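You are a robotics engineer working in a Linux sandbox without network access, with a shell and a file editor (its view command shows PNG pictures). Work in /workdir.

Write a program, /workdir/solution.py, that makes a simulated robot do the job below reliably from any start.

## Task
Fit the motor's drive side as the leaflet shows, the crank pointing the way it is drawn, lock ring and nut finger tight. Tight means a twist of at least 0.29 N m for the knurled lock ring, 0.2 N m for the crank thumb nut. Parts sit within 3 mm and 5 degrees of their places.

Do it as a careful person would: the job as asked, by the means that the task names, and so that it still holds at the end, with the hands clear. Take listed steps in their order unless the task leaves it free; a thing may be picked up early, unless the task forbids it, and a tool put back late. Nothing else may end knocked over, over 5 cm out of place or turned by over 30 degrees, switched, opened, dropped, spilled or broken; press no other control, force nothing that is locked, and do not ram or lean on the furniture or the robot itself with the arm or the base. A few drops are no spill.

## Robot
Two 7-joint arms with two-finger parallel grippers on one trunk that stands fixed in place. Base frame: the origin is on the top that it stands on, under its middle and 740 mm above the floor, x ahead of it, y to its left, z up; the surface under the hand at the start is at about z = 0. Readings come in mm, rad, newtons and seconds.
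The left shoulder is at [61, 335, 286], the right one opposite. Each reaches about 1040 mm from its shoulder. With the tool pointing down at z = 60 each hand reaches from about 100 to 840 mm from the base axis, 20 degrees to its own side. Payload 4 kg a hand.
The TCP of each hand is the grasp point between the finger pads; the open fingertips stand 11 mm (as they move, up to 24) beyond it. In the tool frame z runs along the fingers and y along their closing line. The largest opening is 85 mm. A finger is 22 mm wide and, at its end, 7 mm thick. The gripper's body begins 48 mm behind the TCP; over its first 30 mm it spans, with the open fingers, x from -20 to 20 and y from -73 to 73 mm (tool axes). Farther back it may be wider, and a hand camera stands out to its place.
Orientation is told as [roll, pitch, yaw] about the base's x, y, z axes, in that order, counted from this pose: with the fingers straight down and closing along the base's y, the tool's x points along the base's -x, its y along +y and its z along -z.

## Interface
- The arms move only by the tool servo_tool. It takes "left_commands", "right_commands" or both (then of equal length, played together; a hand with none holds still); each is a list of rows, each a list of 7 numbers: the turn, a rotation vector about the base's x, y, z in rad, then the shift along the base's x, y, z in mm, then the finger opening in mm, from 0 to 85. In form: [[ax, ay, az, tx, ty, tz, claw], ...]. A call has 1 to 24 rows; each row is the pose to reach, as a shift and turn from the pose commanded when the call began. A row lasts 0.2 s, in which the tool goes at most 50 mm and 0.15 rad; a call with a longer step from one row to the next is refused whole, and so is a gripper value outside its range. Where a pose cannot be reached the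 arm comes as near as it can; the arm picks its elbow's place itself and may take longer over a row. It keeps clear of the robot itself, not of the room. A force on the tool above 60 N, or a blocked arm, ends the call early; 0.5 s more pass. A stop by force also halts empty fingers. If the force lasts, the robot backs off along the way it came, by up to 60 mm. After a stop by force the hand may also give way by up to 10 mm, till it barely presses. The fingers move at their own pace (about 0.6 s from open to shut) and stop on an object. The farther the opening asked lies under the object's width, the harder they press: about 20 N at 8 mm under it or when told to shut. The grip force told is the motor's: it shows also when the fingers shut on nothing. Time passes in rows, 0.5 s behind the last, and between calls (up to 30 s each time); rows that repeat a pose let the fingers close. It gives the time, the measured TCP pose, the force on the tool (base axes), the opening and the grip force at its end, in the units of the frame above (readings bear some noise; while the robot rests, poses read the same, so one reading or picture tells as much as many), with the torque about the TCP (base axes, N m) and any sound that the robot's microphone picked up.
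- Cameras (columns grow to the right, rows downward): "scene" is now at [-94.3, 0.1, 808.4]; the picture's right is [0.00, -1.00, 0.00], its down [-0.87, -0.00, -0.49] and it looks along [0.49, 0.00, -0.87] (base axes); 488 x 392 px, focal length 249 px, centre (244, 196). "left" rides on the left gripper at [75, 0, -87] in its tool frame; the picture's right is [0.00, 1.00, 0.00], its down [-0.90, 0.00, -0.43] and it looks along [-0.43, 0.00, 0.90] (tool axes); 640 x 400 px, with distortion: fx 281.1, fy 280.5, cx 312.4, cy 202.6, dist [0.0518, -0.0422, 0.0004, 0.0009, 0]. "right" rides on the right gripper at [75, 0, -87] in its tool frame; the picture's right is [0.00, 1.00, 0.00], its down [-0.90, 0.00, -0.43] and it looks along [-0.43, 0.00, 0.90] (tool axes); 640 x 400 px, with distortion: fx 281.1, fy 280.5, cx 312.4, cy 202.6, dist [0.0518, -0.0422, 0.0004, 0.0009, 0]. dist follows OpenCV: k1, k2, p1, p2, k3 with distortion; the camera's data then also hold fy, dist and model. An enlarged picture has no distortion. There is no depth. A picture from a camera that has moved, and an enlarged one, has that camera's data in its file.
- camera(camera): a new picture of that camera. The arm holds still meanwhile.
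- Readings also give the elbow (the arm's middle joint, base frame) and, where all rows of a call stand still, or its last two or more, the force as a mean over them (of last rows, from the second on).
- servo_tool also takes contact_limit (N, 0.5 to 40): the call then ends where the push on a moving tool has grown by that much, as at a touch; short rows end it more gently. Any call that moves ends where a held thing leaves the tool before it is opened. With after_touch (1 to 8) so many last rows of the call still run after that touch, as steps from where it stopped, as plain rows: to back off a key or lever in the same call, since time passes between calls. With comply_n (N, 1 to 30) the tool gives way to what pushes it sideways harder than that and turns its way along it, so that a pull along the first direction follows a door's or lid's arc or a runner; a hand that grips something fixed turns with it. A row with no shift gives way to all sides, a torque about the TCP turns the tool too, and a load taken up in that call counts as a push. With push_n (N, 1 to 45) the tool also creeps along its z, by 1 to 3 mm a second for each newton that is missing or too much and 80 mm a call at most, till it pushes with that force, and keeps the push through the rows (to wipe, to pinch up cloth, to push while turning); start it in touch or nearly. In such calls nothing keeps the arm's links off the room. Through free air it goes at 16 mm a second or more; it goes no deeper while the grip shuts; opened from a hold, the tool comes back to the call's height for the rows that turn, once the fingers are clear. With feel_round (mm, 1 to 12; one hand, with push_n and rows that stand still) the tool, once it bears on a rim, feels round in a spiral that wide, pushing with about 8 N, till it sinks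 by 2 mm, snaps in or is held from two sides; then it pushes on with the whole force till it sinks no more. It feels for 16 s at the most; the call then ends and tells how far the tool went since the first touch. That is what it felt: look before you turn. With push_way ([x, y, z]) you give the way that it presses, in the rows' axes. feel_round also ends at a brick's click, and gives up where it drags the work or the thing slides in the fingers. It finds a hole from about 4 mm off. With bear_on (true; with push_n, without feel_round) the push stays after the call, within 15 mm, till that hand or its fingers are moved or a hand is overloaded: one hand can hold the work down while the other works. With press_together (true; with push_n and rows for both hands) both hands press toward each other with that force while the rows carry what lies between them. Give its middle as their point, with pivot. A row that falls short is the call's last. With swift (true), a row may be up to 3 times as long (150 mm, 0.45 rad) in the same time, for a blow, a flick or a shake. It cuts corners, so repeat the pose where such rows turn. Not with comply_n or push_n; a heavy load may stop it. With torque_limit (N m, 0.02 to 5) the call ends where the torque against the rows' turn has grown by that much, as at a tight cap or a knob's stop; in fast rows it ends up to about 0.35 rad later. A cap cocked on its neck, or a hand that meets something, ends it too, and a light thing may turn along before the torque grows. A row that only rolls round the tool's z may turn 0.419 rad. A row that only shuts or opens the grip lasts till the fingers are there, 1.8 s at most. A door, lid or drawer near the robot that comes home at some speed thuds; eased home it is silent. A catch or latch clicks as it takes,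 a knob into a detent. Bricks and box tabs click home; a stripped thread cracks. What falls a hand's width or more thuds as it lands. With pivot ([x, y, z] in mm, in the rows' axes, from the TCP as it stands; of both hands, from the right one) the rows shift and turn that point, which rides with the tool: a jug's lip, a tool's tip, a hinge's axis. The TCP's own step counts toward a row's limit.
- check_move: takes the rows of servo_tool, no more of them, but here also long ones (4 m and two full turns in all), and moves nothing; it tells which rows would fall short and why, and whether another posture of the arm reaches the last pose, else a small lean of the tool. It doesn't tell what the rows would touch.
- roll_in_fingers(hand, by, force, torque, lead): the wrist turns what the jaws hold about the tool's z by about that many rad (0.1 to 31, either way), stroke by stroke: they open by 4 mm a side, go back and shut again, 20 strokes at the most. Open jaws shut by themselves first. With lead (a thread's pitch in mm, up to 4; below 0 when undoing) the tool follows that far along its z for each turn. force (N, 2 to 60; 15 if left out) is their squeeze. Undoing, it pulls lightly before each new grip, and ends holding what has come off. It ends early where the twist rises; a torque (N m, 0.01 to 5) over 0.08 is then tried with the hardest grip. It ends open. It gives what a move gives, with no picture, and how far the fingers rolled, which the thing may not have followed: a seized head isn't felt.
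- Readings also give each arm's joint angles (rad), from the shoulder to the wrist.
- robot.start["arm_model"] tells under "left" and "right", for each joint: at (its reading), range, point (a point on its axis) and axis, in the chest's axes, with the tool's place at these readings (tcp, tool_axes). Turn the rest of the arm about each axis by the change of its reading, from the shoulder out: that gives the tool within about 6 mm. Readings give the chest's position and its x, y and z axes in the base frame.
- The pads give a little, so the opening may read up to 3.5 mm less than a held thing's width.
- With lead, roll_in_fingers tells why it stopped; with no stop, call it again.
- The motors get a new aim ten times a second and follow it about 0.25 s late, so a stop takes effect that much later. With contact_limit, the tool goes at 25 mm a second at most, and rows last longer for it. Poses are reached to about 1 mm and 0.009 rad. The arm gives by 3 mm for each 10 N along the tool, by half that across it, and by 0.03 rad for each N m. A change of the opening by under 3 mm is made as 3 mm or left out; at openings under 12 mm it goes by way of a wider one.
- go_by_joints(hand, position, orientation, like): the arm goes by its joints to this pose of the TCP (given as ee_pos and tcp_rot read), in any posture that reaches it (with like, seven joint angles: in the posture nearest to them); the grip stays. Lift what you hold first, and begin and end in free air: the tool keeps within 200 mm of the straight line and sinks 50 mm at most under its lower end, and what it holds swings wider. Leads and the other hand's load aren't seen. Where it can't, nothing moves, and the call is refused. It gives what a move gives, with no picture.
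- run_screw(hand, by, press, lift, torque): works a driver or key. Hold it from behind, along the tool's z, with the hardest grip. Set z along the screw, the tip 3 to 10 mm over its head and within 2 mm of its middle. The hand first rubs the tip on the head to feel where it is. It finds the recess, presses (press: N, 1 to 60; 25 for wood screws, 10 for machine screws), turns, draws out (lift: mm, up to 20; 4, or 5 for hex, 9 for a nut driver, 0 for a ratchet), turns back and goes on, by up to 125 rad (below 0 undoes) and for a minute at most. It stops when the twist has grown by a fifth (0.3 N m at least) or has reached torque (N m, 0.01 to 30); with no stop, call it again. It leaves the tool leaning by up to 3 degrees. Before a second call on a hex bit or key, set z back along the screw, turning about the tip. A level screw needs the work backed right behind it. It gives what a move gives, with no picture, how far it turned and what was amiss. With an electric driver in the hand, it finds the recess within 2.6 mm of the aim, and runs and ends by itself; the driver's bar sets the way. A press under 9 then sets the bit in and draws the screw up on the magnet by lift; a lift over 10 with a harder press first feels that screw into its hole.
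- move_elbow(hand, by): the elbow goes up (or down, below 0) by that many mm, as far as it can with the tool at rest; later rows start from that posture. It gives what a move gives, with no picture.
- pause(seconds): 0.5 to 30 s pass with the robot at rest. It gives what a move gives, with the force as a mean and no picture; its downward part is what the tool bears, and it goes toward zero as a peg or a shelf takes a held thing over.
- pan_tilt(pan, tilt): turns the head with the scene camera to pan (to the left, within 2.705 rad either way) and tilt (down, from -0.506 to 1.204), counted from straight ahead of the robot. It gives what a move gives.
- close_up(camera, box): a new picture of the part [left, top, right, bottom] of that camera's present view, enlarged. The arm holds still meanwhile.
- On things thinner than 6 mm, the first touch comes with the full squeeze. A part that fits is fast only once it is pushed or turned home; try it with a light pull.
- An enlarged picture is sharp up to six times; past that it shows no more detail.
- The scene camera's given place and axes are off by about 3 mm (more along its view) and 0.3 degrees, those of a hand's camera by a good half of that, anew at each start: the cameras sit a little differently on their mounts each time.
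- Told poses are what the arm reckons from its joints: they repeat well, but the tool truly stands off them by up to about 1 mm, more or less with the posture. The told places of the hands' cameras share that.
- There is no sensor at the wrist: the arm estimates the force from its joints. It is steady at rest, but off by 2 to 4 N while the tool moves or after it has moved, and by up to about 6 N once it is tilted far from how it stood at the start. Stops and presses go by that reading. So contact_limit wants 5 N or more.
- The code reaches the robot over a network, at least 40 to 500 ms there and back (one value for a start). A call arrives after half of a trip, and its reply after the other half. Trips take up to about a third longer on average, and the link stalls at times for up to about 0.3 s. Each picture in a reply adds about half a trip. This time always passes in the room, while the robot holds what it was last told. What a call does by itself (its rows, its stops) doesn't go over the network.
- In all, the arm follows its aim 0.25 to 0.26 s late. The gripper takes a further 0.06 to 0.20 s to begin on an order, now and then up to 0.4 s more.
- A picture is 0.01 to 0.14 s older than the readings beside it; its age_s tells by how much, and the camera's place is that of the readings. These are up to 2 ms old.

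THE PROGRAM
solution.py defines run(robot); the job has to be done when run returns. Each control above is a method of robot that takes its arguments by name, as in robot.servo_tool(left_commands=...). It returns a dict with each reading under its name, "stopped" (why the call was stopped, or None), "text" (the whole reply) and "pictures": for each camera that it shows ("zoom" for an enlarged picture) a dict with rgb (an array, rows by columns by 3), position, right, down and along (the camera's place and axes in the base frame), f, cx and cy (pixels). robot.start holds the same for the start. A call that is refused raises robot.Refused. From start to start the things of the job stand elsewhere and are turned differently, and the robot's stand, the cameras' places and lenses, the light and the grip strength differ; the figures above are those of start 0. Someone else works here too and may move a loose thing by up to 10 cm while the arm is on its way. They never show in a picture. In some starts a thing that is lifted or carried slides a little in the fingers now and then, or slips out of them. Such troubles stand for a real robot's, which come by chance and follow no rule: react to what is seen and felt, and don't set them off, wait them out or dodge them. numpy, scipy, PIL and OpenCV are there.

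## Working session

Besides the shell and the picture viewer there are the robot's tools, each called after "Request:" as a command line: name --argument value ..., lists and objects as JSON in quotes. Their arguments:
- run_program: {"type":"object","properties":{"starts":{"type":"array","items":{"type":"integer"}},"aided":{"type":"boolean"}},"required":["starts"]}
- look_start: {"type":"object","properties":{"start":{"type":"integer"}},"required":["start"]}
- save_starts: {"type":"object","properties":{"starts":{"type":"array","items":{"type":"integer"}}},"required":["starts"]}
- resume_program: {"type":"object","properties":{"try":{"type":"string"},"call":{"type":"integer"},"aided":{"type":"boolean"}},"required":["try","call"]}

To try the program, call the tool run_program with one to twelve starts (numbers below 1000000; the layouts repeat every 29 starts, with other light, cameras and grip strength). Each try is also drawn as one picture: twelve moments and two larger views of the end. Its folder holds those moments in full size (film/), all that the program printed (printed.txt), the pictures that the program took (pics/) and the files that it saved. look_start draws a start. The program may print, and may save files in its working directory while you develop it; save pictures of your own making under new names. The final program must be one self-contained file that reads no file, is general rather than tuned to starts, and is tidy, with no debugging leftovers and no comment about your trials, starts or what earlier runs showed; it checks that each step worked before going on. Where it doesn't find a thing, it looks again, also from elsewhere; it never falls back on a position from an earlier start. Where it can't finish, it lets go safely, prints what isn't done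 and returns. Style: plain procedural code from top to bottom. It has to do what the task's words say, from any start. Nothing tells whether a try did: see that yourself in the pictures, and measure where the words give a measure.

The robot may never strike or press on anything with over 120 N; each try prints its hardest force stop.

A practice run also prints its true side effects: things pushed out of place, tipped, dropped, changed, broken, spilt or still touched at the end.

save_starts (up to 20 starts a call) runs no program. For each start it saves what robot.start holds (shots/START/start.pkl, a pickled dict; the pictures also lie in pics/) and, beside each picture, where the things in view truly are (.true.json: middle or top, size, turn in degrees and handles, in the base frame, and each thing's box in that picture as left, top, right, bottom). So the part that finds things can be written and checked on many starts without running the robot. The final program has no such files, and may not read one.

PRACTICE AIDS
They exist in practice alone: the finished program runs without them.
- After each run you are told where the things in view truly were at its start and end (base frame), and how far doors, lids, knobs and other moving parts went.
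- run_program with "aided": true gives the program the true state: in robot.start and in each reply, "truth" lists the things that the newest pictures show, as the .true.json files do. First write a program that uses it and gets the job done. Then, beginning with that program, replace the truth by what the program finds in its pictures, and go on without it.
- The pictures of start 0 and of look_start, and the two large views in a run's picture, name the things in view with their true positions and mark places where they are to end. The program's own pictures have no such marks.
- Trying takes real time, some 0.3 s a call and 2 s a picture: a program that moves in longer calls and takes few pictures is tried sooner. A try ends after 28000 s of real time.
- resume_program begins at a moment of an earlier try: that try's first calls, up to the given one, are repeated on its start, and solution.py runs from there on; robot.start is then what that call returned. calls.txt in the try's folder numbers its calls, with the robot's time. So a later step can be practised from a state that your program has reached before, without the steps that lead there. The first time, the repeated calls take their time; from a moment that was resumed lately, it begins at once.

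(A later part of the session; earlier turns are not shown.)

```bash
cd /workdir && cat src/s4_plan.py src/s5_find.py; cat nt.sh sh.py rs.py t3.py resume_tail.py off.py
```

```text
# ---------------------------------------------------------------- choosing a grip

def hand_points(opening):
    """Points on the outside of the fingers, the gripper's body, the camera and the wrist, in the tool frame."""
    tip, gap = tip_reach(opening), opening / 2
    points = [(x, side * y, z) for side in (-1, 1) for x in (-FINGER_HALF, 0, FINGER_HALF)
              for y, z in ((gap, tip), (gap + 7, tip), (gap + 9, tip - 22), (gap + 22, tip - 42))]
    points += [(x, y, z) for x in (-20, 20) for y in (-73, -36, 0, 36, 73) for z in (-48, -78)]
    points += [(x, y, z) for x, z in ((55, -78), (95, -95), (105, -120), (85, -170)) for y in (-24, 24)]
    points += [(45 * np.cos(a), 45 * np.sin(a), z) for a in np.arange(8) * np.pi / 4 for z in (-95, -150, -230, -310)]
    return np.array(points)


def block(frame, half_x, half_y, radius, top):
    """An upright obstacle: a rectangle with a rounded margin, up to a height."""
    return frame[0, 3], frame[1, 3], yaw_of(frame), half_x, half_y, radius, top


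def motor_blocks():
    spindle = now["spindle"]
    return [block(spindle @ shift(-30), 95, 70, 0, 30), block(spindle @ shift(-35), 35, 0, 64, PLATE_TOP),
            block(spindle, 0, 0, 85 if "chainring" in now["fitted"] else 27, 166), block(spindle, 0, 0, 18, STUD_TOP)]


def room_blocks():
    """The leaflet, the wall, the head's post and the arms' feet."""
    return ([block(now["spindle"] @ shift(-295, 220), 230, 85, 0, 270), block(now["spindle"] @ shift(690), 100, 900, 0, 2000),
             block(shift(-30), 50, 10, 35, 900)] + [block(shift(*shoulder(hand)), 0, 0, 55, 350) for hand in HANDS])


def part_block(name, pose):
    part = PARTS[name]
    half = part.get("length", 0) / 2
    top = apply(pose, [[0, 0, part["height"]], [2 * half, 0, part["height"]]])[:, 2].max()
    return block(pose @ shift(half, 0, part["height"] / 2), half, 0, part["radius"], top + part["radius"] * tilt_of(pose))


def blocks_but(name):
    others = [part_block(other, pose) for other, pose in now["places"].items() if other != name]
    return motor_blocks() + room_blocks() + others


def distances(points, blocks):
    """From each point to each obstacle: beside it, and above it."""
    x, y, yaw, half_x, half_y, radius, top = np.array(blocks).T
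    dx, dy = points[..., 0, None] - x, points[..., 1, None] - y
    along = np.abs(dx * np.cos(yaw) + dy * np.sin(yaw)) - half_x
    across = np.abs(dy * np.cos(yaw) - dx * np.sin(yaw)) - half_y
    beside = np.hypot(np.maximum(along, 0), np.maximum(across, 0)) + np.minimum(np.maximum(along, across), 0)
    return beside - radius, points[..., 2, None] - top


def clearance(points, blocks):
    return np.maximum(*distances(points, blocks)).min()


def board_block():
    return block(now["spindle"] @ shift(-25, -30), 360, 135, 0, BOARD_TOP)


def ground(points):
    """The height of the bench or the board under points, with a margin round the board."""
    return np.where(distances(points, [board_block()])[0][..., 0] < 2.0, BOARD_TOP, 0.0)


def grip_spots(name):
    """Frames on a part's underside at which the fingers can take it, and what each costs."""
    if name == "crank":
        return [(shift(along) @ turn(z=yaw), (along - 35) / 2 + (0 if along < 60 and yaw == 0 else 60))
                for along in (35, 50, 75, 100) for yaw in (0, np.pi)]
    return [(turn(z=yaw), 0) for yaw in np.radians(np.arange(0, 360, 30 if name in SPOKED else 15))]


def grip_pose(name, pose, spot, lean):
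    """The tool's pose for a grip that leans about the closing line, and how far the ground holds it up."""
    part = PARTS[name]
    rise = part["grip top"] - part["tips"] - 1
    slope = max(abs(np.tan(lean)), 1e-6)
    far_side = min(rise / slope, 2 * FINGER_HALF / np.cos(lean) - rise * slope)
    aside = np.sign(lean) * (FINGER_HALF * np.cos(lean) - (far_side - rise * slope) / 2)
    grip = (pose @ spot @ shift(-aside, 0, part["tips"] + FINGER_HALF * abs(np.sin(lean))) @ turn(y=lean) @ DOWN
            @ shift(z=-tip_reach(part["width"])))
    tips = apply(grip, np.vstack([hand_points(part["width"])[:24], hand_points(part["opening"])[:24]]))
    raised = max(0.0, (ground(tips) + 0.8 - tips[:, 2]).max())
    return shift(z=raised) @ grip, raised


def strain(hand, pose):
    """A cost for how near a pose lies to the ends of the arm's reach or to the other arm; infinite beyond them."""
    span = np.linalg.norm(apply(pose, [0, 0, -WRIST]) - shoulder(hand))
    _, bearing, _, roll = to_polar(hand, pose)[:4]
    beside_other = np.linalg.norm(pose[:2, 3] - shoulder(OTHER[hand])[:2])
    if not 250 < span < 720 or abs(roll) > 2.8 or abs(bearing) > 2.4 or beside_other < 170:
        return np.inf
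    return (max(0, 285 - span) / 2 + max(0, span - 450) / 20 + 25 * max(0, abs(roll) - 1.9) + abs(roll)
            + max(0, 260 - beside_other) / 2 + max(0, -SIDE[hand] * pose[1, 3] - 170) / 2 + 2 * angle_gap(tool(hand), pose))


def crowding(points, blocks):
    """A cost for how near the hand's outline comes to obstacles; infinite if it would touch."""
    room = min(clearance(points, blocks), 3 * (points[24:] - ground(points[24:])[:, None])[:, 2].min())
    return np.inf if room < 1 else 12 * max(0, 9 - room) + 0.3 * max(0, 40 - room)


def swept_hand(opening):
    outline = hand_points(opening)
    return np.vstack([outline - [0, 0, back] for back in (0, 25, 60, LOOK_BACK)])


def grip_choices(name, pose):
    """Ways to take a part, best first, as (cost, hand, tool pose)."""
    part = PARTS[name]
    blocks, outline = blocks_but(name), swept_hand(part["opening"])
    choices = []
    for spot, spot_cost in grip_spots(name):
        for lean in np.radians([0, -12, 12, -24, 24, -36, 36, -46, 46]):
            grip, raised = grip_pose(name, pose, spot, lean)
            if tilt_of(grip) > 0.85 or raised > part["grip top"] - part["tips"] - 3:
                continue
            cost = max(spot_cost, 60 * (lean != 0)) + 25 * abs(lean) + 25 * tilt_of(grip) + 8 * raised + 30 * abs(grip[2, 1])
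            cost += crowding(apply(grip, outline), blocks)
            for hand in HANDS if cost < np.inf else ():
                total = cost + max(strain(hand, grip), strain(hand, grip @ shift(z=-LOOK_BACK)))
                total += 40 * sum(hand == used and angle_gap(grip, failed) < 0.4 and gap(grip, failed) < 20
                                  for used, failed in now["failed grips"])
                if total < np.inf:
                    choices.append((total, hand, grip))
    return sorted(choices, key=lambda choice: choice[0])


def outline_of(name, margin=0.0):
    """Points round a part, in its own frame."""
    part = PARTS[name]
    stations = np.linspace(0, part["length"], 5) if "length" in part else [0]
    return np.vstack([drum((x, 0), part["radius"] + margin, 0, part["height"]) for x in stations])


def way_to(hand, pose, then=()):
    """A way to a pose, as low as may be, that the arm can go and on which hand and load touch nothing; or None."""
    name, hold = now["held"][hand] or (None, None)
    outline = hand_points(max(now["claw"][hand], now[hand + "_opening"]))
    outline = np.vstack([outline, apply(hold, outline_of(name))]) if name else outline
    blocks = blocks_but(name) + [block(np.eye(4), 2000, 2000, 0, BOARD_TOP)]
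    least = min(clearance(apply(end, outline), blocks) for end in (tool(hand), pose))
    for height in (70, 100, 140, 200, 270, 330, 400):
        up, over, down = route(hand, pose, height)
        ends = [clearance(apply(end, outline), blocks) for end in ((up or [tool(hand)])[-1], (over or [pose])[-1])]
        rooms = [clearance(apply(step, outline), blocks) for step in over]
        short = gap(tool(hand), pose) < 15 and angle_gap(tool(hand), pose) < 0.1
        if short or min(rooms + ends) > (18 if height < 200 else min(18, max(min(ends), 4) - 1)):
            if all(clearance(apply(step, outline), blocks) > min(least, 3) - 2 for step in up + down):
                if in_reach(hand, up + over + down + [pose] + list(then)):
                    return up + over + down + [pose]
    return None


def first_way(choices, then=lambda pose: ()):
    """Go the first of these (cost, hand, pose) that can be gone; tells which it was."""
    refused = []
    for _, hand, pose in choices:
        if len(refused) < 25 and not any(hand == used and angle_gap(pose, other) < 0.2 and gap(pose, other) < 30
                                         for used, other in refused):
            park(OTHER[hand])
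            way = way_to(hand, pose, then(pose))
            if way:
                follow(hand, way)
                return hand, pose
            refused.append((hand, pose))
    raise Trouble("no way leads there")


def park(hand):
    """Bring an empty hand high up to its own side."""
    y = SIDE[hand] * max(SIDE[hand] * now["spindle"][1, 3] + 340, 290)
    poses = [shift(x, y, 380) @ turn(z=yaw * SIDE[hand] * np.pi / 2) @ DOWN for x in (330, 400) for yaw in (1, -1)]
    if min(gap(tool(hand), pose) for pose in poses) < 15:
        return
    for pose in sorted(poses, key=lambda pose: pose[0, 3] + abs(to_polar(hand, pose)[3] - present_polar(hand)[3])):
        way = way_to(hand, pose)
        if way:
            follow(hand, way)
            break
    else:
        servo(hand, line(tool(hand), shift(z=max(0, 380 - tool(hand)[2, 3])) @ tool(hand)))
        by_joints(hand, poses[0])
    raise_elbow(hand)


# ---------------------------------------------------------------- finding things

def tints(picture):
    """Red and blue against green, as logarithms, with the camera's cast taken out."""
    if "tints" not in picture:
        logs = np.log(cv2.GaussianBlur(picture["rgb"].astype(np.float32), (0, 0), 0.8) + 4)
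        ratios = logs[..., [0, 2]] - logs[..., 1:2]
        picture["tints"] = ratios - np.median(ratios, (0, 1))
    return picture["tints"]


def has_tint(name, ratios):
    return np.linalg.norm(ratios - PARTS[name]["tint"], axis=-1) < 0.22 + 0.25 * np.linalg.norm(PARTS[name]["tint"])


def right_colour(picture, name, pose):
    """Whether a part's top face has its colour at this pose."""
    face = apply(pose, rim(PARTS[name]["face"], PARTS[name]["height"] - 0.3)["points"])
    return has_tint(name, sample(tints(picture), project(picture, face)[None])[0]).mean() > 0.3


def from_above(picture, height):
    """The picture redrawn as if its camera looked straight down."""
    size = np.array(picture["rgb"].shape[1::-1])
    middle, eye = on_level(picture, size / 2, height), picture["position"]
    corners = np.array([on_level(picture, size * corner, height) for corner in ((0, 0), (0, 1), (1, 0), (1, 1))])
    scale = pixels_per_mm(picture, middle)
    low, high = np.maximum(corners.min(0), middle - 400 / scale), np.minimum(corners.max(0), middle + 400 / scale)
    x, y = np.meshgrid(np.arange(high[0], low[0], -1 / scale), np.arange(high[1], low[1], -1 / scale), indexing="ij")
    pixels = project(picture, np.dstack([x, y, np.full_like(x, height)])).astype(np.float32)
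    return {"rgb": cv2.remap(picture["rgb"], pixels, None, cv2.INTER_LINEAR, borderMode=cv2.BORDER_REFLECT),
            "within": ((pixels > 2) & (pixels < size - 3)).all(2), "source": picture, "low": low, "high": high,
            "position": eye, "right": np.array([0, -1.0, 0]), "down": np.array([-1.0, 0, 0]), "along": np.array([0, 0, -1.0]),
            "f": scale * (eye[2] - height), "cx": (high[1] - eye[1]) * scale + 0.5, "cy": (high[0] - eye[0]) * scale + 0.5}


def uncovered(view, blocks):
    """The pixels of a view that show none of these obstacles."""
    free = view["within"].astype(np.uint8)
    for x, y, yaw, half_x, half_y, radius, top in blocks:
        corners = apply(shift(x, y) @ turn(z=yaw), [(a * half_x, b * half_y, 0) for a in (-1, 1) for b in (-1, 1)])
        outline = np.vstack([drum(corner, radius + 2, 0, top if top < 0.6 * view["position"][2] else 0) for corner in corners])
        cv2.fillConvexPoly(free, cv2.convexHull(project(view, outline).astype(np.int32)), 0)
    return free


def middle_of(name):
    return np.array([PARTS[name].get("length", 0) / 2, 0, PARTS[name]["height"] / 2])


def postures(name):
    """The turns in which a part may lie."""
    if name in SPOKED or name == "crank":
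        return [turn(z=yaw) for yaw in np.radians(np.arange(0, 60 if name in SPOKED else 360, 3))]
    return [np.eye(4)] + [turn(tilt * np.cos(way), tilt * np.sin(way)) for way in np.arange(8) * np.pi / 4
                          for tilt in PARTS[name]["tilt"] * np.array([0.5, 1.0])]


def sweep(view, model, poses, heed, blur):
    """Slide poses, given about the origin, over all of a view from above."""
    counts = np.ceil((view["high"] - view["low"])[:2] / (0.3 * view["position"][2])).astype(int)
    cell = (view["high"] - view["low"])[:2] / counts
    found = []
    for index in np.ndindex(*counts):
        x, y = view["low"][:2] + cell * (np.array(index) + 0.5)
        (left, top), (right, bottom) = np.maximum(project(view, [[x + cell[0] / 2, y + cell[1] / 2, poses[0][2, 3]],
                                                                 [x - cell[0] / 2, y - cell[1] / 2, poses[0][2, 3]]]), 0).astype(int)
        if heed[top:bottom, left:right].any():
            found += slide(view, model, [shift(x, y) @ pose for pose in poses], cell.max() / 2, blur, heed[..., None])[:4]
    return sorted(found, key=lambda pair: -pair[0])


def search(name, views):
    """The likeliest pose of a part in these views from above, and how well it fits."""
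    poses = [shift(z=(BOARD_TOP + PARTS[name]["height"]) / 2) @ posture @ shift(*-middle_of(name)) for posture in postures(name)]
    best = None, 0.0
    for view in views:
        coloured = cv2.morphologyEx(has_tint(name, tints(view)).astype(np.uint8), cv2.MORPH_OPEN, np.ones((2, 2)))
        heed = cv2.dilate(coloured & uncovered(view, blocks_but(name) + now["false finds"].get(name, [])), np.ones((7, 7)))
        for _, pose in sweep(view, SHAPES[name], poses, heed, 1.3 if PARTS[name]["tilt"] else 1.8)[:6]:
            pose, share = refine([view["source"]], SHAPES[name], pose, [6, 6, 4, 0.1, 0.1, 0.1], (2.5, 2, 1.5, 1, 0.7, 0.5))
            if share > best[1] and right_colour(view["source"], name, pose):
                best = pose, share
    return best


def find_motor():
    """Find the spindle with the head's camera; its x is the way that the crank is to point."""
    poses = [turn(z=yaw) for yaw in np.radians(np.arange(0, 360, 6))]
    for pan in (None, 0.0, 0.5, -0.5):
        if pan is not None:
            now["lenses"]["scene"] = call("pan_tilt", pan=pan, tilt=1.0)["pictures"]["scene"]
        view = from_above(look("scene", drum((380, 500 * (pan or 0)), 340, PLATE_TOP, PLATE_TOP)), PLATE_TOP)
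        for _, pose in sweep(view, SHAPES["motor"], poses, view["within"], 3.0)[:3]:
            pose = shift(*pose[:2, 3]) @ turn(z=yaw_of(pose))
            picture = look("scene", drum(pose[:2, 3], 130, PLATE_TOP, STUD_TOP))
            pose, share = match(picture, SHAPES["motor"], [pose @ turn(z=yaw) for yaw in np.radians(np.arange(-8, 9, 2))],
                                25, [5, 5, 1, 0.002, 0.002, 0.05])
            note("motor", pose, share)
            if share > 0.35:
                now["spindle"] = shift(*pose[:2, 3]) @ turn(z=yaw_of(pose))
                return
    raise Trouble("the motor is not to be seen")


def calibrate(hand):
    """Look at the spindle from two opposite sides: the mean is its place, half the difference the camera's error."""
    now["camera error"][hand] = np.zeros(3)
    bearing = to_polar(hand, shift(*now["spindle"][:2, 3]) @ DOWN)[1]
    seen = []
    for side in np.array([1, -1]) * (np.sign(present_polar(hand)[3]) or 1):
        first_way([(0, hand, shift(*now["spindle"][:2, 3], OVER_SPINDLE) @ turn(z=bearing - side * np.pi / 2) @ DOWN)])
        picture = look(hand, drum(now["spindle"][:2, 3], 55, PLATE_TOP, STUD_TOP))
        pose = now["spindle"]
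        for reach in (16, 4):
            pose, share = match(picture, SHAPES["motor"], [pose @ shift(z=z) for z in (0, -3, 3)], reach, [5, 5, 5, 0.002, 0.002, 0.03])
        note("calibrate " + hand, pose, share)
        if share < 0.3:
            raise Trouble("the %s hand does not see the spindle" % hand)
        seen.append(pose)
    place = (seen[0][:2, 3] + seen[1][:2, 3]) / 2
    now["camera error"][hand] = tool(hand)[:3, :3].T @ [*(place - seen[1][:2, 3]), -(seen[0][2, 3] + seen[1][2, 3]) / 2]
    now["camera error"]["scene"][:2] += place - now["spindle"][:2, 3]
    now["spindle"] = now["spindle by"][hand] = shift(*place) @ turn(z=yaw_of(seen[0]) + wrap(yaw_of(seen[1]) - yaw_of(seen[0])) / 2)
    note("spindle " + hand, now["spindle"], error=now["camera error"][hand])


def outlooks():
    """Sets of pictures of the bench: from the head, then from the hands at more and more places."""
    y = now["spindle"][1, 3]
    for hand in HANDS:
        park(hand)
    yield [look("scene", drum((275, y + 25 + side * 240), 260, 0, 20)) for side in (-1, 1)]
    for x, aside, yaw in ((None, 0, 0), (300, 200, -1), (280, 380, 1), (450, 200, 1), (300, 60, 1), (450, 380, -1)):
        for hand in HANDS:
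            if x is not None:
                try:
                    first_way([(0, hand, shift(x, y + SIDE[hand] * aside, 330) @ turn(z=yaw * SIDE[hand] * np.pi / 2) @ DOWN)])
                except Trouble:
                    continue
            yield [look(hand, apply(tool(hand), drum((10, side * 140), 190, tool(hand)[2, 3], tool(hand)[2, 3]))) for side in (-1, 1)]


def survey(wanted):
    """Find where the loose parts lie now; look on until the wanted ones are found."""
    missing = [name for name in FINDING_ORDER if name not in now["fitted"]]
    now["places"] = {}
    for pictures in outlooks():
        views = [from_above(picture, BOARD_TOP) for picture in pictures]
        for name in list(missing):
            pose, share = search(name, views)
            note("survey " + name, pose, share, name=name)
            if share > (0.33 if name == "spacer" else 0.38):
                middle = apply(pose, middle_of(name))
                now["places"][name] = (shift(*middle[:2], ground(middle) + middle_of(name)[2])
                                       @ turn(z=0 if PARTS[name]["tilt"] else yaw_of(pose)) @ shift(*-middle_of(name)))
                missing.remove(name)
        if not set(missing) & set(wanted):
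            return


def sight(hand, name, pose, margin):
    """A close look at a part that should lie near this pose; gives its true pose."""
    picture = look(hand, apply(pose, outline_of(name, margin)))
    model, middle = SHAPES[name], shift(*apply(pose, middle_of(name)))
    if PARTS[name]["tilt"]:
        poses = [middle @ posture @ shift(*-middle_of(name)) for posture in postures(name)]
        flat = match(picture, model, [shift(z=z) @ poses[0] for z in (0, -5, 5)], margin, [5, 5, 5, 0.01, 0.01, 0.01])
        tilted = match(picture, model, [pose] + poses, margin, [5, 5, 5, 0.15, 0.15, 0.15])
        pose, share = tilted if tilted[1] > 1.35 * flat[1] else flat
        pose = shift(*pose[:3, 3]) @ turn(*swing_to(pose[:3, 2]))
    else:
        turns = [turn(z=yaw) @ turn(y=pitch) for yaw in np.radians([0, -2, 2, -4, 4]) for pitch in (0, -0.07, 0.07)]
        about = pose @ shift(*middle_of(name))
        pose, share = match(picture, model, [about @ each @ shift(*-middle_of(name)) for each in turns], margin,
                            [5, 5, 6, 0.06, 0.06, 0.06])
    note("sight " + name, pose, share, name=name, colour=right_colour(picture, name, pose))
    if share < 0.33 or not right_colour(picture, name, pose):
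        now["places"].pop(name, None)
        raise Trouble("the %s is not where it was" % name)
    level = BOARD_TOP * (apply(pose, middle_of(name))[2] - middle_of(name)[2] > BOARD_TOP / 2)
    ends = apply(pose, [[0, 0, 0], [PARTS[name].get("length", 0), 0, 0]])
    if tilt_of(pose) < (0.06 if name == "crank" else 0.025) and np.abs(ends[:, 2] - level).max() < 3:
        flat = shift(*on_level(picture, project(picture, pose[:3, 3]), level)) @ turn(z=yaw_of(pose))
        pose = refine([picture], model, flat, [3, 3, 0.01, 1e-4, 1e-4, 1e-4 if PARTS[name]["tilt"] else 0.03])[0]
    now["places"][name] = pose
    return pose
# nt.sh run pattern [width]
R=$(ls -d runs/*$1|tail -1); grep -E "${2:-.}" $R/notes.txt | sed 's/stopped=stopped in row \([0-9]*\) ([a-z]* hand): the force on the tool changed by as muc[h]*/TOUCH/; s/ colour=True//' | cut -c1-${3:-200}
# sh.py cols width run:k,k,k run:k ...  (add 'n' to the width for no overlay)
exec(open('off.py').read())
ims=[];lab=[]
for a in sys.argv[3:]:
    r,ks=a.split(':'); L=load(r)
    for k in ks.split(','):
        e=L[int(k)]; im=e['pic']['rgb'].copy(); t=''
        for text,vals,named,name in e['notes']:
            key=name or ('motor' if text.split()[0] in('motor','calibrate','respindle') else None)
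            if key and len(vals)>1 and vals[0] is not None:
                t+=' '+text+' %.2f'%vals[1]
                if 'n' not in sys.argv[2]: overlay(e['pic'],SHAPES[key],vals[0],im=im)
        if 'fingers' in e['pic'] and 'n' not in sys.argv[2]: cv2.drawContours(im,cv2.findContours(e['pic']['fingers'],0,1)[0],-1,(255,255,0),1)
        ims.append(im); lab.append(f"{r}#{k}{t}")
sheet(ims,int(sys.argv[1]),'pics/a.png',int(sys.argv[2].strip('n')),lab)
# rs.py testfile run run ... : builds a solution for resume_program; testfile defines test(robot)
import sys,re,pickle,glob,subprocess,numpy as np
am=pickle.load(open('shots/0/start.pkl','rb'))['arm_model']
am={h:{'point':np.array(am[h]['point']).tolist()} for h in('left','right')}
S={}
for r in sys.argv[2:]:
    d=sorted(glob.glob('runs/*'+r))[-1]; v={}
    for m in re.finditer(r'spindle (left|right) \[(\S+) (\S+) \S+\] .* yaw (\S+) error=(\[.*\])',open(d+'/notes.txt').read()):
        v[m[1]]=(float(m[2]),float(m[3]),float(m[4]),eval(m[5]))
    ts=[float(l.split()[1]) for l in open(d+'/calls.txt')]
    S[r]=(v,ts)
open('resume_tail.py','w').write(f'''
_S={S!r}
def _run(robot):
    t=robot.start['t']
    v,_=min(_S.values(),key=lambda s:min(abs(x-t) for x in s[1])) if not globals().get('WHICH') else _S[WHICH]
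    now.update(robot.start,robot=robot,arm_model={am!r},fitted=[],places={{}},lenses={{}})
    for c in('scene','left','right'): now['lenses'][c]=call('camera',camera=c)['pictures'][c]
    now.update({{"claw":{{h:(0. if now[h+'_grasp_force']>8 else min(85.,now[h+'_opening'])) for h in HANDS}},"held":dict.fromkeys(HANDS),"failed grips":[],"false finds":{{}},
      "start tools":{{h:tool(h) for h in HANDS}},"spindle by":{{h:shift(*v[h][:2])@turn(z=np.radians(v[h][2])) for h in HANDS}},
      "camera error":dict({{h:np.array(v[h][3]) for h in HANDS}},scene=np.zeros(3))}})
    now['spindle']=now['spindle by']['right']
    test(min(HANDS,key=lambda h:np.linalg.norm(tool(h)[:2,3]-now['spindle'][:2,3])))
'''+open(sys.argv[1]).read())
subprocess.run(['sh','mk.sh','resume_tail.py'])
WHICH='023_start36'
def test(hand):
    hand='left'
    P=[true for true in now['truth'] if true['name']=='dust seal']
    pose=shift(295.5,384.5,0)
    PARTS['seal'].update(width=52.,opening=64.)
    globals()['WALL_GRIP']=0.
    hand,grip=hover('seal',pose)
    feel_to(hand,grip); hold=np.linalg.inv(tool(hand))@pose
    def st(t): note(t,tool(hand)@hold,name='seal',opening=now[hand+'_opening'],force=now[hand+'_grasp_force'],F=now[hand+'_ft_force'])
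    set_claw(hand,0); look(hand,apply(pose,outline_of('seal',12))); st('shut')
    now['held'][hand]='seal',hold
    move(hand,shift(z=50)@tool(hand),15); look(hand,apply(tool(hand)@hold,outline_of('seal',12))); st('up')
    goal=present(hand); look(hand,apply(tool(hand)@hold,outline_of('seal',12))); st('over')
    for z in (220,214,208,202,196,188,180,170,160,150):
        feel_to(hand,shift(z=z-goal[2,3])@goal@np.linalg.inv(hold)); 
        if z in(214,202,188): look(hand,apply(tool(hand)@hold,outline_of('seal',12)))
        st('at %d'%z)
    let_go(hand,64,90); on_spindle(hand,'seal')

_S={'023_start36': ({'left': (404.7, -36.0, -89.9, [-0.41, 0.01, -3.8]), 'right': (404.7, -36.5, -89.8, [-2.13, 0.04, 3.15])}, [0.2, 3.8, 4.4, 8.0, 8.3, 11.0, 11.3, 11.9, 16.8, 19.0, 19.3, 19.9, 23.5, 23.8, 27.5, 27.8, 28.4, 33.2, 35.4, 35.8, 36.4, 40.0, 40.3, 40.7, 52.6, 55.2, 55.5, 56.4, 57.6, 59.2, 59.5, 60.8, 62.8, 64.2, 65.8, 66.1, 66.6, 71.4, 73.2, 73.6, 74.8, 77.2, 78.4, 79.7, 81.5, 81.8, 82.8, 87.7, 89.3, 93.3, 94.7, 95.7, 97.2, 98.2, 99.6, 100.6, 102.0, 103.0, 104.3, 105.3, 106.8, 107.8, 109.5, 110.5, 111.9, 112.9, 114.3, 115.3, 116.7, 117.7, 119.1, 120.1, 121.5, 122.5, 123.8, 124.8, 126.2, 127.6, 128.9, 132.8, 135.3, 136.7, 137.9, 139.5, 140.1, 141.7, 142.0, 143.3, 144.3, 144.6, 148.4, 148.7, 149.1, 158.9, 159.3, 159.8, 160.3, 161.1, 165.9, 168.1, 168.4, 168.8, 169.4, 171.4, 171.8, 173.8, 174.1, 174.5, 175.2, 177.2, 177.6, 182.4, 184.6, 184.9, 185.3, 186.0, 187.6, 187.9, 192.7, 194.7, 195.0, 195.4, 195.9, 197.6, 202.7, 203.0, 205.2, 205.6, 206.0, 206.7, 208.9, 209.2, 211.6, 211.8, 212.3, 213.0, 215.2, 215.5, 218.6, 218.9, 219.4, 220.0, 223.0, 223.3, 226.3, 226.6, 227.1, 227.6, 230.6, 230.9, 235.7, 237.9, 238.2, 238.7, 239.3, 241.1, 241.4, 246.2, 248.4, 248.8, 249.2, 250.4, 251.4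, 251.7, 253.5, 253.8, 254.3, 263.6, 264.0, 264.5, 265.0, 265.7, 267.7, 268.0, 268.5, 269.1, 271.2, 271.5, 273.5, 273.8, 274.2, 275.0, 277.0, 277.3, 282.1, 284.3, 284.6, 285.1, 285.7, 287.3, 292.6, 292.9, 297.7, 299.9, 300.2, 300.7, 301.2, 302.8, 303.1, 305.5, 305.8, 306.2, 307.0, 309.2, 309.5, 311.8, 312.1, 312.6, 313.3, 315.7, 316.0, 319.1, 319.4, 319.8, 320.5, 323.5, 323.8, 326.8, 327.1, 327.6, 328.1, 331.1, 331.4, 336.2, 338.4, 338.7, 339.2, 339.8, 341.6, 341.9, 346.7, 348.9, 349.2, 349.7, 351.1, 352.1])}
def _run(robot):
    t=robot.start['t']
    v,_=min(_S.values(),key=lambda s:min(abs(x-t) for x in s[1])) if not globals().get('WHICH') else _S[WHICH]
    now.update(robot.start,robot=robot,arm_model={'left': {'point': [[60.0, 330.0, -128.3], [61.1, 335.3, 0.0], [80.4, 337.9, 209.6], [94.9, 329.0, 419.4], [261.4, 203.8, 427.5], [347.8, 142.6, 431.6], [348.1, 142.3, 264.1]]}, 'right': {'point': [[60.0, -330.0, -128.3], [58.6, -335.2, 0.0], [119.7, -358.7, 200.1], [178.8, -371.1, 401.7], [340.9, -240.5, 390.1], [425.1, -176.5, 383.4], [424.8, -176.3, 216.0]]}},fitted=[],places={},lenses={})
    for c in('scene','left','right'): now['lenses'][c]=call('camera',camera=c)['pictures'][c]
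    now.update({"claw":{h:(0. if now[h+'_grasp_force']>8 else min(85.,now[h+'_opening'])) for h in HANDS},"held":dict.fromkeys(HANDS),"failed grips":[],"false finds":{},
      "start tools":{h:tool(h) for h in HANDS},"spindle by":{h:shift(*v[h][:2])@turn(z=np.radians(v[h][2])) for h in HANDS},
      "camera error":dict({h:np.array(v[h][3]) for h in HANDS},scene=np.zeros(3))})
    now['spindle']=now['spindle by']['right']
    test(min(HANDS,key=lambda h:np.linalg.norm(tool(h)[:2,3]-now['spindle'][:2,3])))
WHICH='023_start36'
def test(hand):
    hand='left'
    P=[true for true in now['truth'] if true['name']=='dust seal']
    pose=shift(295.5,384.5,0)
    PARTS['seal'].update(width=52.,opening=64.)
    globals()['WALL_GRIP']=0.
    hand,grip=hover('seal',pose)
    feel_to(hand,grip); hold=np.linalg.inv(tool(hand))@pose
    def st(t): note(t,tool(hand)@hold,name='seal',opening=now[hand+'_opening'],force=now[hand+'_grasp_force'],F=now[hand+'_ft_force'])
    set_claw(hand,0); look(hand,apply(pose,outline_of('seal',12))); st('shut')
    now['held'][hand]='seal',hold
    move(hand,shift(z=50)@tool(hand),15); look(hand,apply(tool(hand)@hold,outline_of('seal',12))); st('up')
    goal=present(hand); look(hand,apply(tool(hand)@hold,outline_of('seal',12))); st('over')
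    for z in (220,214,208,202,196,188,180,170,160,150):
        feel_to(hand,shift(z=z-goal[2,3])@goal@np.linalg.inv(hold)); 
        if z in(214,202,188): look(hand,apply(tool(hand)@hold,outline_of('seal',12)))
        st('at %d'%z)
    let_go(hand,64,90); on_spindle(hand,'seal')
import sys,time,pickle,json,os,glob
def note(*a,**k): pass
exec(open('body.py').read())
from dv import sets,sheet
TRUE={'seal':'dust seal','spacer':'chainring spacer','chainring':'dished chainring','guard':'chain guard','lock ring':'knurled lock ring','bush':'spindle bush','crank':'short crank','nut':'crank thumb nut'}
def true_pose(o,name): return shift(*o['centre'])@turn(z=np.radians(o['yaw']))@shift(-74 if name=='crank' else 0,0,-PARTS[name]['height']/2)
def true_spindle(d): c=d['truth']['cradled motor']['centre']; return shift(c[0],c[1]-30,0)@turn(z=-np.pi/2)
def overlay(pic,model,pose,col=(0,255,0),im=None):
    im=pic['rgb'].copy() if im is None else im
    e=seen_edges(pic,model,pose)
    if len(e[0]):
        _,px,n=drawn(pic,e,pose); off,sure=nearest_edges(pic,px,n,np.hypot(.25*pixels_per_mm(pic,pose[:3,3]),.7))
        for p,s in zip(px,sure): cv2.circle(im,tuple(int(round(v*16)) for v in p),20,col if s>.4 else (255,0,255),-1,cv2.LINE_AA,4)
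    return im
def load(run):
    run=run if '/' in run else sorted(glob.glob('runs/*'+run))[-1]
    L=pickle.load(open(run+'/log.pkl','rb'))
    for e in L: e['pic']['rgb']=cv2.imdecode(e['pic']['rgb'],-1)
    return L
def fp(v): return "[%.1f %.1f %.1f] tilt(%.1f %.1f) yaw %.1f" % (*v[:3, 3], *np.degrees(swing_to(v[:3, 2] * np.sign(v[2, 2]))[:2]), np.degrees(yaw_of(v if v[2, 2] > 0 else v @ DOWN)))
```

```bash
cd /workdir && grep -n "" runs/026_start33/notes.txt | sed -n '/sight crank/,$p' | head -50 | cut -c1-230; echo; sed -n '/sight crank/,$p' runs/026_start0/notes.txt | head -40 | cut -c1-230
```

```text
104:404 #45 sight crank [272.5 180.7 4.6] tilt(-0.7 -2.1) yaw 179.4 0.62 colour=True  | true [199.0, 181.0, 15.0] t4 y180.0 err [-0.8  0.5 -4.1]
105:405 #45 hover right [217.2 183.0 147.3] tilt(-0.7 -2.1) yaw 179.4 choices=74 best=44.81 lean=2.22 elbow=-35.57 
106:406 #46 sight crank [272.9 181.1 6.0] tilt(0.3 -2.3) yaw 179.4 0.59 colour=True  | true [199.0, 181.0, 15.0] t4 y180.0 err [-0.4  0.9 -3. ]
107:409 #46 feel_to short=0.75 stopped= force=[0.8, 0.7, -0.9] 
108:410 #46 shut opening=27.50 force=30.00 
109:412 #47 hold crank [272.7 180.9 58.6] tilt(-0.2 -3.4) yaw 179.8 0.48 moved=[0.2 -0.2 2.3] tilt(0.4 1.4) yaw 0.4 pitch=1.44  | true [199.0, 181.0, 65.0] t4 y180.0 err [-0.7  0.2 -1.8]
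110:417 #48 hold crank [405.4 -35.6 228.3] tilt(-3.9 -0.2) yaw -90.7 0.48 moved=[1.2 0.2 0.7] tilt(-0.2 -3.8) yaw -0.6 pitch=3.85  | true [405.0, -107.0, 237.0] t2 y-90.0 err [-0.5 -1.8  5.3]
111:421 #48 feel_to short=6.50 stopped=stopped in row 6 (right hand): the force on the tool changed by as muc force=[0.1, -0.2, -1.2] 
112:421 #48 lowered [405.5 -35.3 191.9] tilt(0.4 0.0) yaw -90.1 enough=189.00 
113:423 #48 feel_to short=6.41 stopped=stopped in row 2 (right hand): the force on the tool changed by as muc force=[0.1, 0.7, -2.5] 
114:423 #48 lowered [406.1 -35.1 191.3] tilt(-0.1 0.0) yaw -88.7 enough=189.00 
115:425 #48 feel_to short=5.67 stopped=stopped in row 2 (right hand): the force on the tool changed by as muc force=[1.1, 0.3, -2.6] 
116:425 #48 lowered [406.4 -34.8 191.1] tilt(0.4 -0.0) yaw -91.2 enough=189.00 
117:426 #48 feel_to short=4.36 stopped=stopped in row 2 (right hand): the force on the tool changed by as muc force=[2.3, 1.2, -2.6] 
118:426 #48 lowered [406.6 -34.1 189.6] tilt(0.3 -0.3) yaw -88.4 enough=189.00 
119:428 #48 feel_to short=4.18 stopped=stopped in row 2 (right hand): the force on the tool changed by as muc force=[-1.3, 0.1, -2.8] 
120:428 #48 lowered [405.7 -33.6 189.5] tilt(0.3 0.1) yaw -91.1 enough=189.00 
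121:430 #48 feel_to short=4.30 stopped=stopped in row 2 (right hand): the force on the tool changed by as muc force=[-0.7, 0.0, -0.6] 
122:430 #48 lowered [405.0 -33.7 189.4] tilt(0.2 -0.4) yaw -88.3 enough=189.00 
123:432 #48 feel_to short=3.99 stopped=stopped in row 2 (right hand): the force on the tool changed by as muc force=[2.5, 2.6, -1.6] 
124:432 #48 lowered [405.3 -33.4 189.0] tilt(0.6 -0.3) yaw -91.4 enough=189.00 
125:434 #48 feel_to short=5.93 stopped=stopped in row 2 (right hand): the force on the tool changed by as muc force=[-0.5, 1.6, -2.8] 
126:434 #48 lowered [405.8 -34.3 191.0] tilt(0.7 -0.1) yaw -88.3 enough=189.00 
127:436 #48 feel_to short=4.51 stopped=stopped in row 2 (right hand): the force on the tool changed by as muc force=[-0.3, -0.2, -2.9] 
128:436 #48 lowered [408.2 -33.7 189.4] tilt(0.6 -0.3) yaw -91.3 enough=189.00 
129:438 #48 feel_to short=3.05 stopped=stopped in row 2 (right hand): the force on the tool changed by as muc force=[0.7, 0.5, -1.4] 
130:438 #48 lowered [408.0 -33.0 188.6] tilt(0.7 0.0) yaw -88.4 enough=189.00 
131:442 #49 on spindle crank [406.0 -34.9 189.9] tilt(0.4 1.6) yaw -84.3 0.23 home=0.18  | true [410.0, -98.0, 171.0] t37 y-88.0 err [  3.6 -10.5  27.1]
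132:442 #49 TROUBLE the crank is not in its seat 
133:447 #51 survey nut [164.0 -73.3 6.7] tilt(-4.1 -19.7) yaw -0.8 0.81  | true [161.0, -73.0, 7.0] t0 y78.0 err [0.7 0.1 6.2]
134:447 #51 survey crank [515.1 112.1 5.3] tilt(0.5 0.4) yaw 91.5 0.28  | true [410.0, -98.0, 171.0] t37 y-88.0 err [ 103.2  284.  -156. ]
135:447 #53 survey crank [517.5 145.1 5.6] tilt(3.3 2.5) yaw 92.5 0.26  | true [410.0, -98.0, 171.0] t37 y-88.0 err [ 104.8  316.4 -152.1]
136:447 #55 survey crank [471.0 -430.4 3.6] tilt(2.4 -3.5) yaw -71.6 0.21  | true [410.0, -98.0, 171.0] t37 y-88.0 err [  83.8 -403.  -160. ]
137:477 #57 survey crank [861.9 35.3 5.0] tilt(5.1 -2.3) yaw 168.0 0.32  | true [410.0, -98.0, 171.0] t37 y-88.0 err [ 379.2  148.  -158.5]
138:494 #59 survey crank [279.2 -386.2 4.6] tilt(-0.7 -0.4) yaw 3.8 0.22  | true [410.0, -98.0, 171.0] t37 y-88.0 err [ -57.  -283.2 -156.9]
139:512 #61 survey crank [517.9 158.3 3.3] tilt(0.7 2.9) yaw 91.8 0.34  | true [410.0, -98.0, 171.0] t37 y-88.0 err [ 106.1  330.1 -157.7]
140:526 #63 survey crank [492.1 -209.8 3.4] tilt(4.2 4.0) yaw -85.8 0.26  | true [410.0, -98.0, 171.0] t37 y-88.0 err [  88.  -186.  -164.4]
141:538 #65 survey crank [712.4 345.2 8.3] tilt(-2.7 -5.3) yaw -91.7 0.38  | true [410.0, -98.0, 171.0] t37 y-88.0 err [ 299.2  369.8 -150.4]
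142:538 #65 TROUBLE no way leads there 
143:547 #65 TROUBLE no way leads there 
144:549 #65 TROUBLE no way leads there 

494 #45 sight crank [275.6 224.9 9.2] tilt(-0.1 2.9) yaw -90.4 0.65 colour=True  | true [275.0, 151.0, 18.0] t0 y-90.0 err [ 0.5 -0.   0.4]
496 #45 hover right [276.0 174.7 153.6] tilt(-0.0 0.0) yaw -90.4 choices=62 best=16.60 lean=0.00 elbow=-96.35 
498 #46 sight crank [275.6 224.6 8.2] tilt(-0.3 2.2) yaw -90.5 0.63 colour=True  | true [275.0, 151.0, 18.0] t0 y-90.0 err [ 0.4 -0.4 -0.4]
502 #46 feel_to short=0.78 stopped= force=[-0.2, -1.2, 0.6] 
504 #46 shut opening=27.60 force=19.80 
505 #47 hold crank [276.1 223.6 57.5] tilt(-2.5 3.3) yaw -90.8 0.56 moved=[1.2 -0.6 -2.3] tilt(-3.3 -2.6) yaw -0.3 pitch=3.83  | true [276.0, 151.0, 68.0] t0 y-90.0 err [-0.3 -0.9  1.8]
511 #48 hold crank [405.2 -34.4 229.3] tilt(0.3 -2.0) yaw -90.5 0.54 moved=[-0.2 0.9 1.4] tilt(1.9 0.5) yaw -0.3 pitch=2.23  | true [405.0, -108.0, 236.0] t4 y-90.0 err [-0.7 -0.4  1.9]
516 #48 feel_to short=1.61 stopped= force=[0.9, -4.2, 3.0] 
516 #48 lowered [405.5 -35.5 186.4] tilt(-0.1 -0.3) yaw -90.3 enough=189.00 
521 #49 on spindle crank [404.2 -35.2 187.6] tilt(1.0 0.0) yaw -89.7 0.42 home=0.34  | true [405.0, -109.0, 192.0] t4 y-90.0 err [-0.4 -0.3  3.3]
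526 #49 hover right [253.8 -8.7 154.6] tilt(0.0 -0.0) yaw -30.0 choices=93 best=7.61 lean=0.00 elbow=-122.25 
526 #50 sight nut [250.7 -8.8 9.6] tilt(0.6 0.7) yaw 0.0 0.58 colour=True  | true [251.0, -9.0, 16.0] t0 y-114.0 err [-0.2  0.1  0.6]
528 #50 hover right [251.0 -9.1 154.6] tilt(0.0 0.0) yaw -30.0 choices=105 best=4.69 lean=0.00 elbow=-121.54 
530 #51 sight nut [249.7 -8.4 11.1] tilt(-0.1 -0.0) yaw -0.0 0.63 colour=True  | true [251.0, -9.0, 16.0] t0 y-114.0 err [-1.3  0.6  2.1]
534 #51 feel_to short=0.40 stopped= force=[-0.5, -1.7, -0.8] 
535 #51 shut opening=27.60 force=19.90 
537 #52 hold nut [254.8 -10.6 54.9] tilt(-0.3 -4.2) yaw -0.1 0.53 moved=[3.3 -1.7 -4.1] tilt(-0.4 -4.3) yaw 0.0 pitch=4.16  | true [251.0, -9.0, 66.0] t1 y-116.0 err [ 3.3 -1.5 -4.1]
542 #52 set down [190.1 1.9 65.2] tilt(3.2 2.6) yaw -74.8 choices=845 
545 #52 feel_to short=0.43 stopped= force=[0.9, -0.4, -0.5] 
557 #52 hover left [190.2 -0.4 145.6] tilt(0.0 -0.0) yaw 90.0 choices=200 best=0.38 lean=0.00 elbow=90.14 
557 #53 sight nut [188.8 4.2 -0.0] tilt(-0.7 -0.2) yaw 0.0 0.60 colour=True  | true [189.0, 4.0, 7.0] t0 y-162.0 err [-0.2  0.3 -0. ]
567 #53 hover right [188.7 4.3 145.6] tilt(-0.0 -0.0) yaw -90.0 choices=202 best=0.38 lean=0.00 elbow=-98.03 
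569 #54 sight nut [188.5 2.5 -1.0] tilt(0.2 0.2) yaw -0.0 0.60 colour=True  | true [189.0, 4.0, 7.0] t0 y-162.0 err [-0.5 -1.5 -1. ]
573 #54 feel_to short=0.69 stopped= force=[-0.5, -1.3, 0.5] 
574 #54 shut opening=27.60 force=19.80 
576 #55 hold nut [188.9 -0.5 46.5] tilt(-4.5 -0.4) yaw -0.1 0.53 moved=[0.5 -3.9 -3.7] tilt(-4.5 -0.4) yaw 0.0 pitch=4.84  | true [189.0, 4.0, 57.0] t0 y-162.0 err [-0.2 -3.9 -3.6]
581 #55 set down [190.6 0.7 64.8] tilt(3.5 -3.4) yaw -134.9 choices=833 
584 #55 feel_to short=0.29 stopped= force=[0.4, -1.2, -0.6] 
598 #55 hover left [189.9 0.2 145.6] tilt(0.0 -0.0) yaw 90.0 choices=200 best=0.38 lean=0.00 elbow=93.52 
598 #56 sight nut [192.1 2.0 4.6] tilt(0.0 -0.1) yaw -0.0 0.60 colour=True  | true [192.0, 3.0, 7.0] t0 y153.0 err [ 0.1 -1.   4.6]
600 #56 hover left [191.9 1.9 150.2] tilt(0.0 -0.1) yaw 90.0 choices=200 best=0.44 lean=0.05 elbow=93.23 
602 #57 sight nut [192.2 4.9 -2.8] tilt(-0.0 -0.4) yaw -0.0 0.66 colour=True  | true [192.0, 3.0, 7.0] t0 y153.0 err [ 0.2  1.9 -2.8]
605 #57 hover left [192.2 3.6 145.6] tilt(-0.0 -0.0) yaw 90.0 choices=200 best=0.39 lean=0.00 elbow=91.83 
607 #58 sight nut [192.3 5.3 -3.2] tilt(-0.1 -0.3) yaw 0.0 0.68 colour=True  | true [192.0, 3.0, 7.0] t0 y153.0 err [ 0.3  2.3 -3.2]
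611 #58 feel_to short=0.41 stopped= force=[0.1, -1.0, 1.7] 
612 #58 shut opening=27.60 force=19.80 
614 #59 hold nut [193.1 8.7 45.7] tilt(6.7 -0.1) yaw 0.0 0.57 moved=[0.4 3.1 -1.5] tilt(6.8 0.2) yaw -0.0 pitch=6.71  | true [193.0, 4.0, 57.0] t1 y152.0 err [ 0.1  3.9 -4.4]
619 #59 set down [189.5 -0.0 62.6] tilt(-4.5 -5.0) yaw 135.0 choices=778 
622 #59 feel_to short=0.45 stopped= force=[0.3, -0.4, 2.3] 
624 #59 TROUBLE the nut does not sit square in the fingers 
```

View /workdir/start0/pics/000_scene.png

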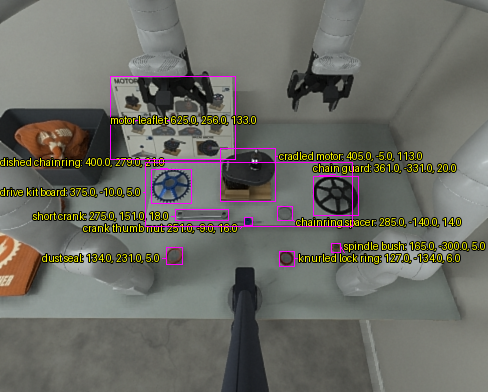

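```bash
cd /workdir && python3 sh.py 3 620 026_start33:47,48,49 026_start0:47,48,49
```

```text
(no output)
```

View /workdir/pics/a.png

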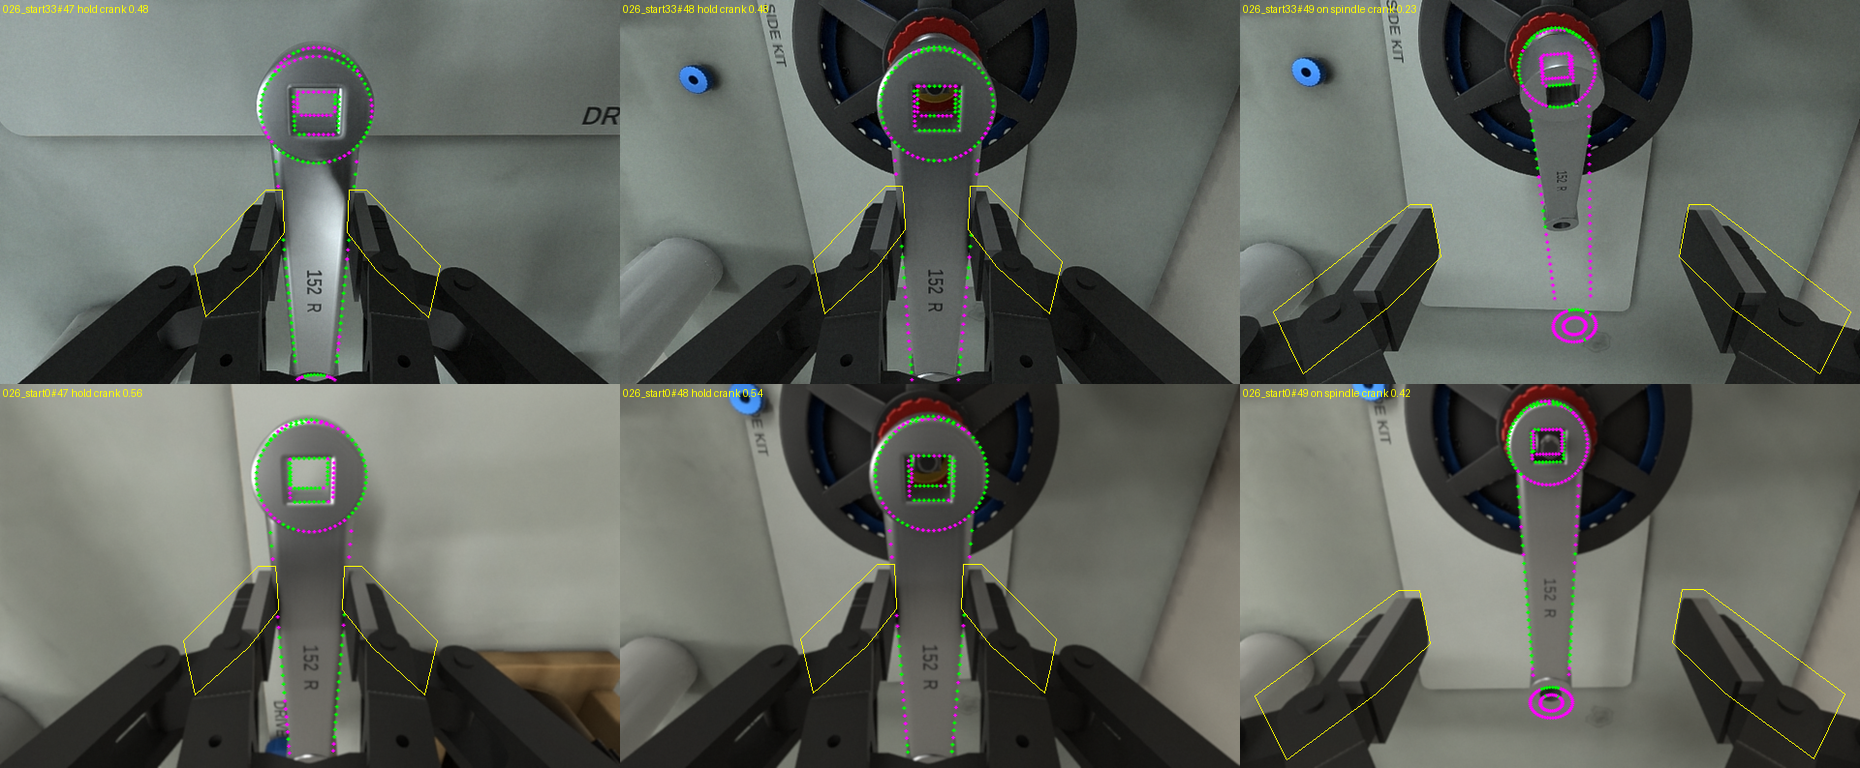

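```bash
cd /workdir && python3 sh.py 3 640 026_start0:51,52,56,58,59,55 && cp pics/a.png pics/b.png && python3 sh.py 3 640n 026_start0:51,52,56,58,59,55
```

```text
(no output)
```

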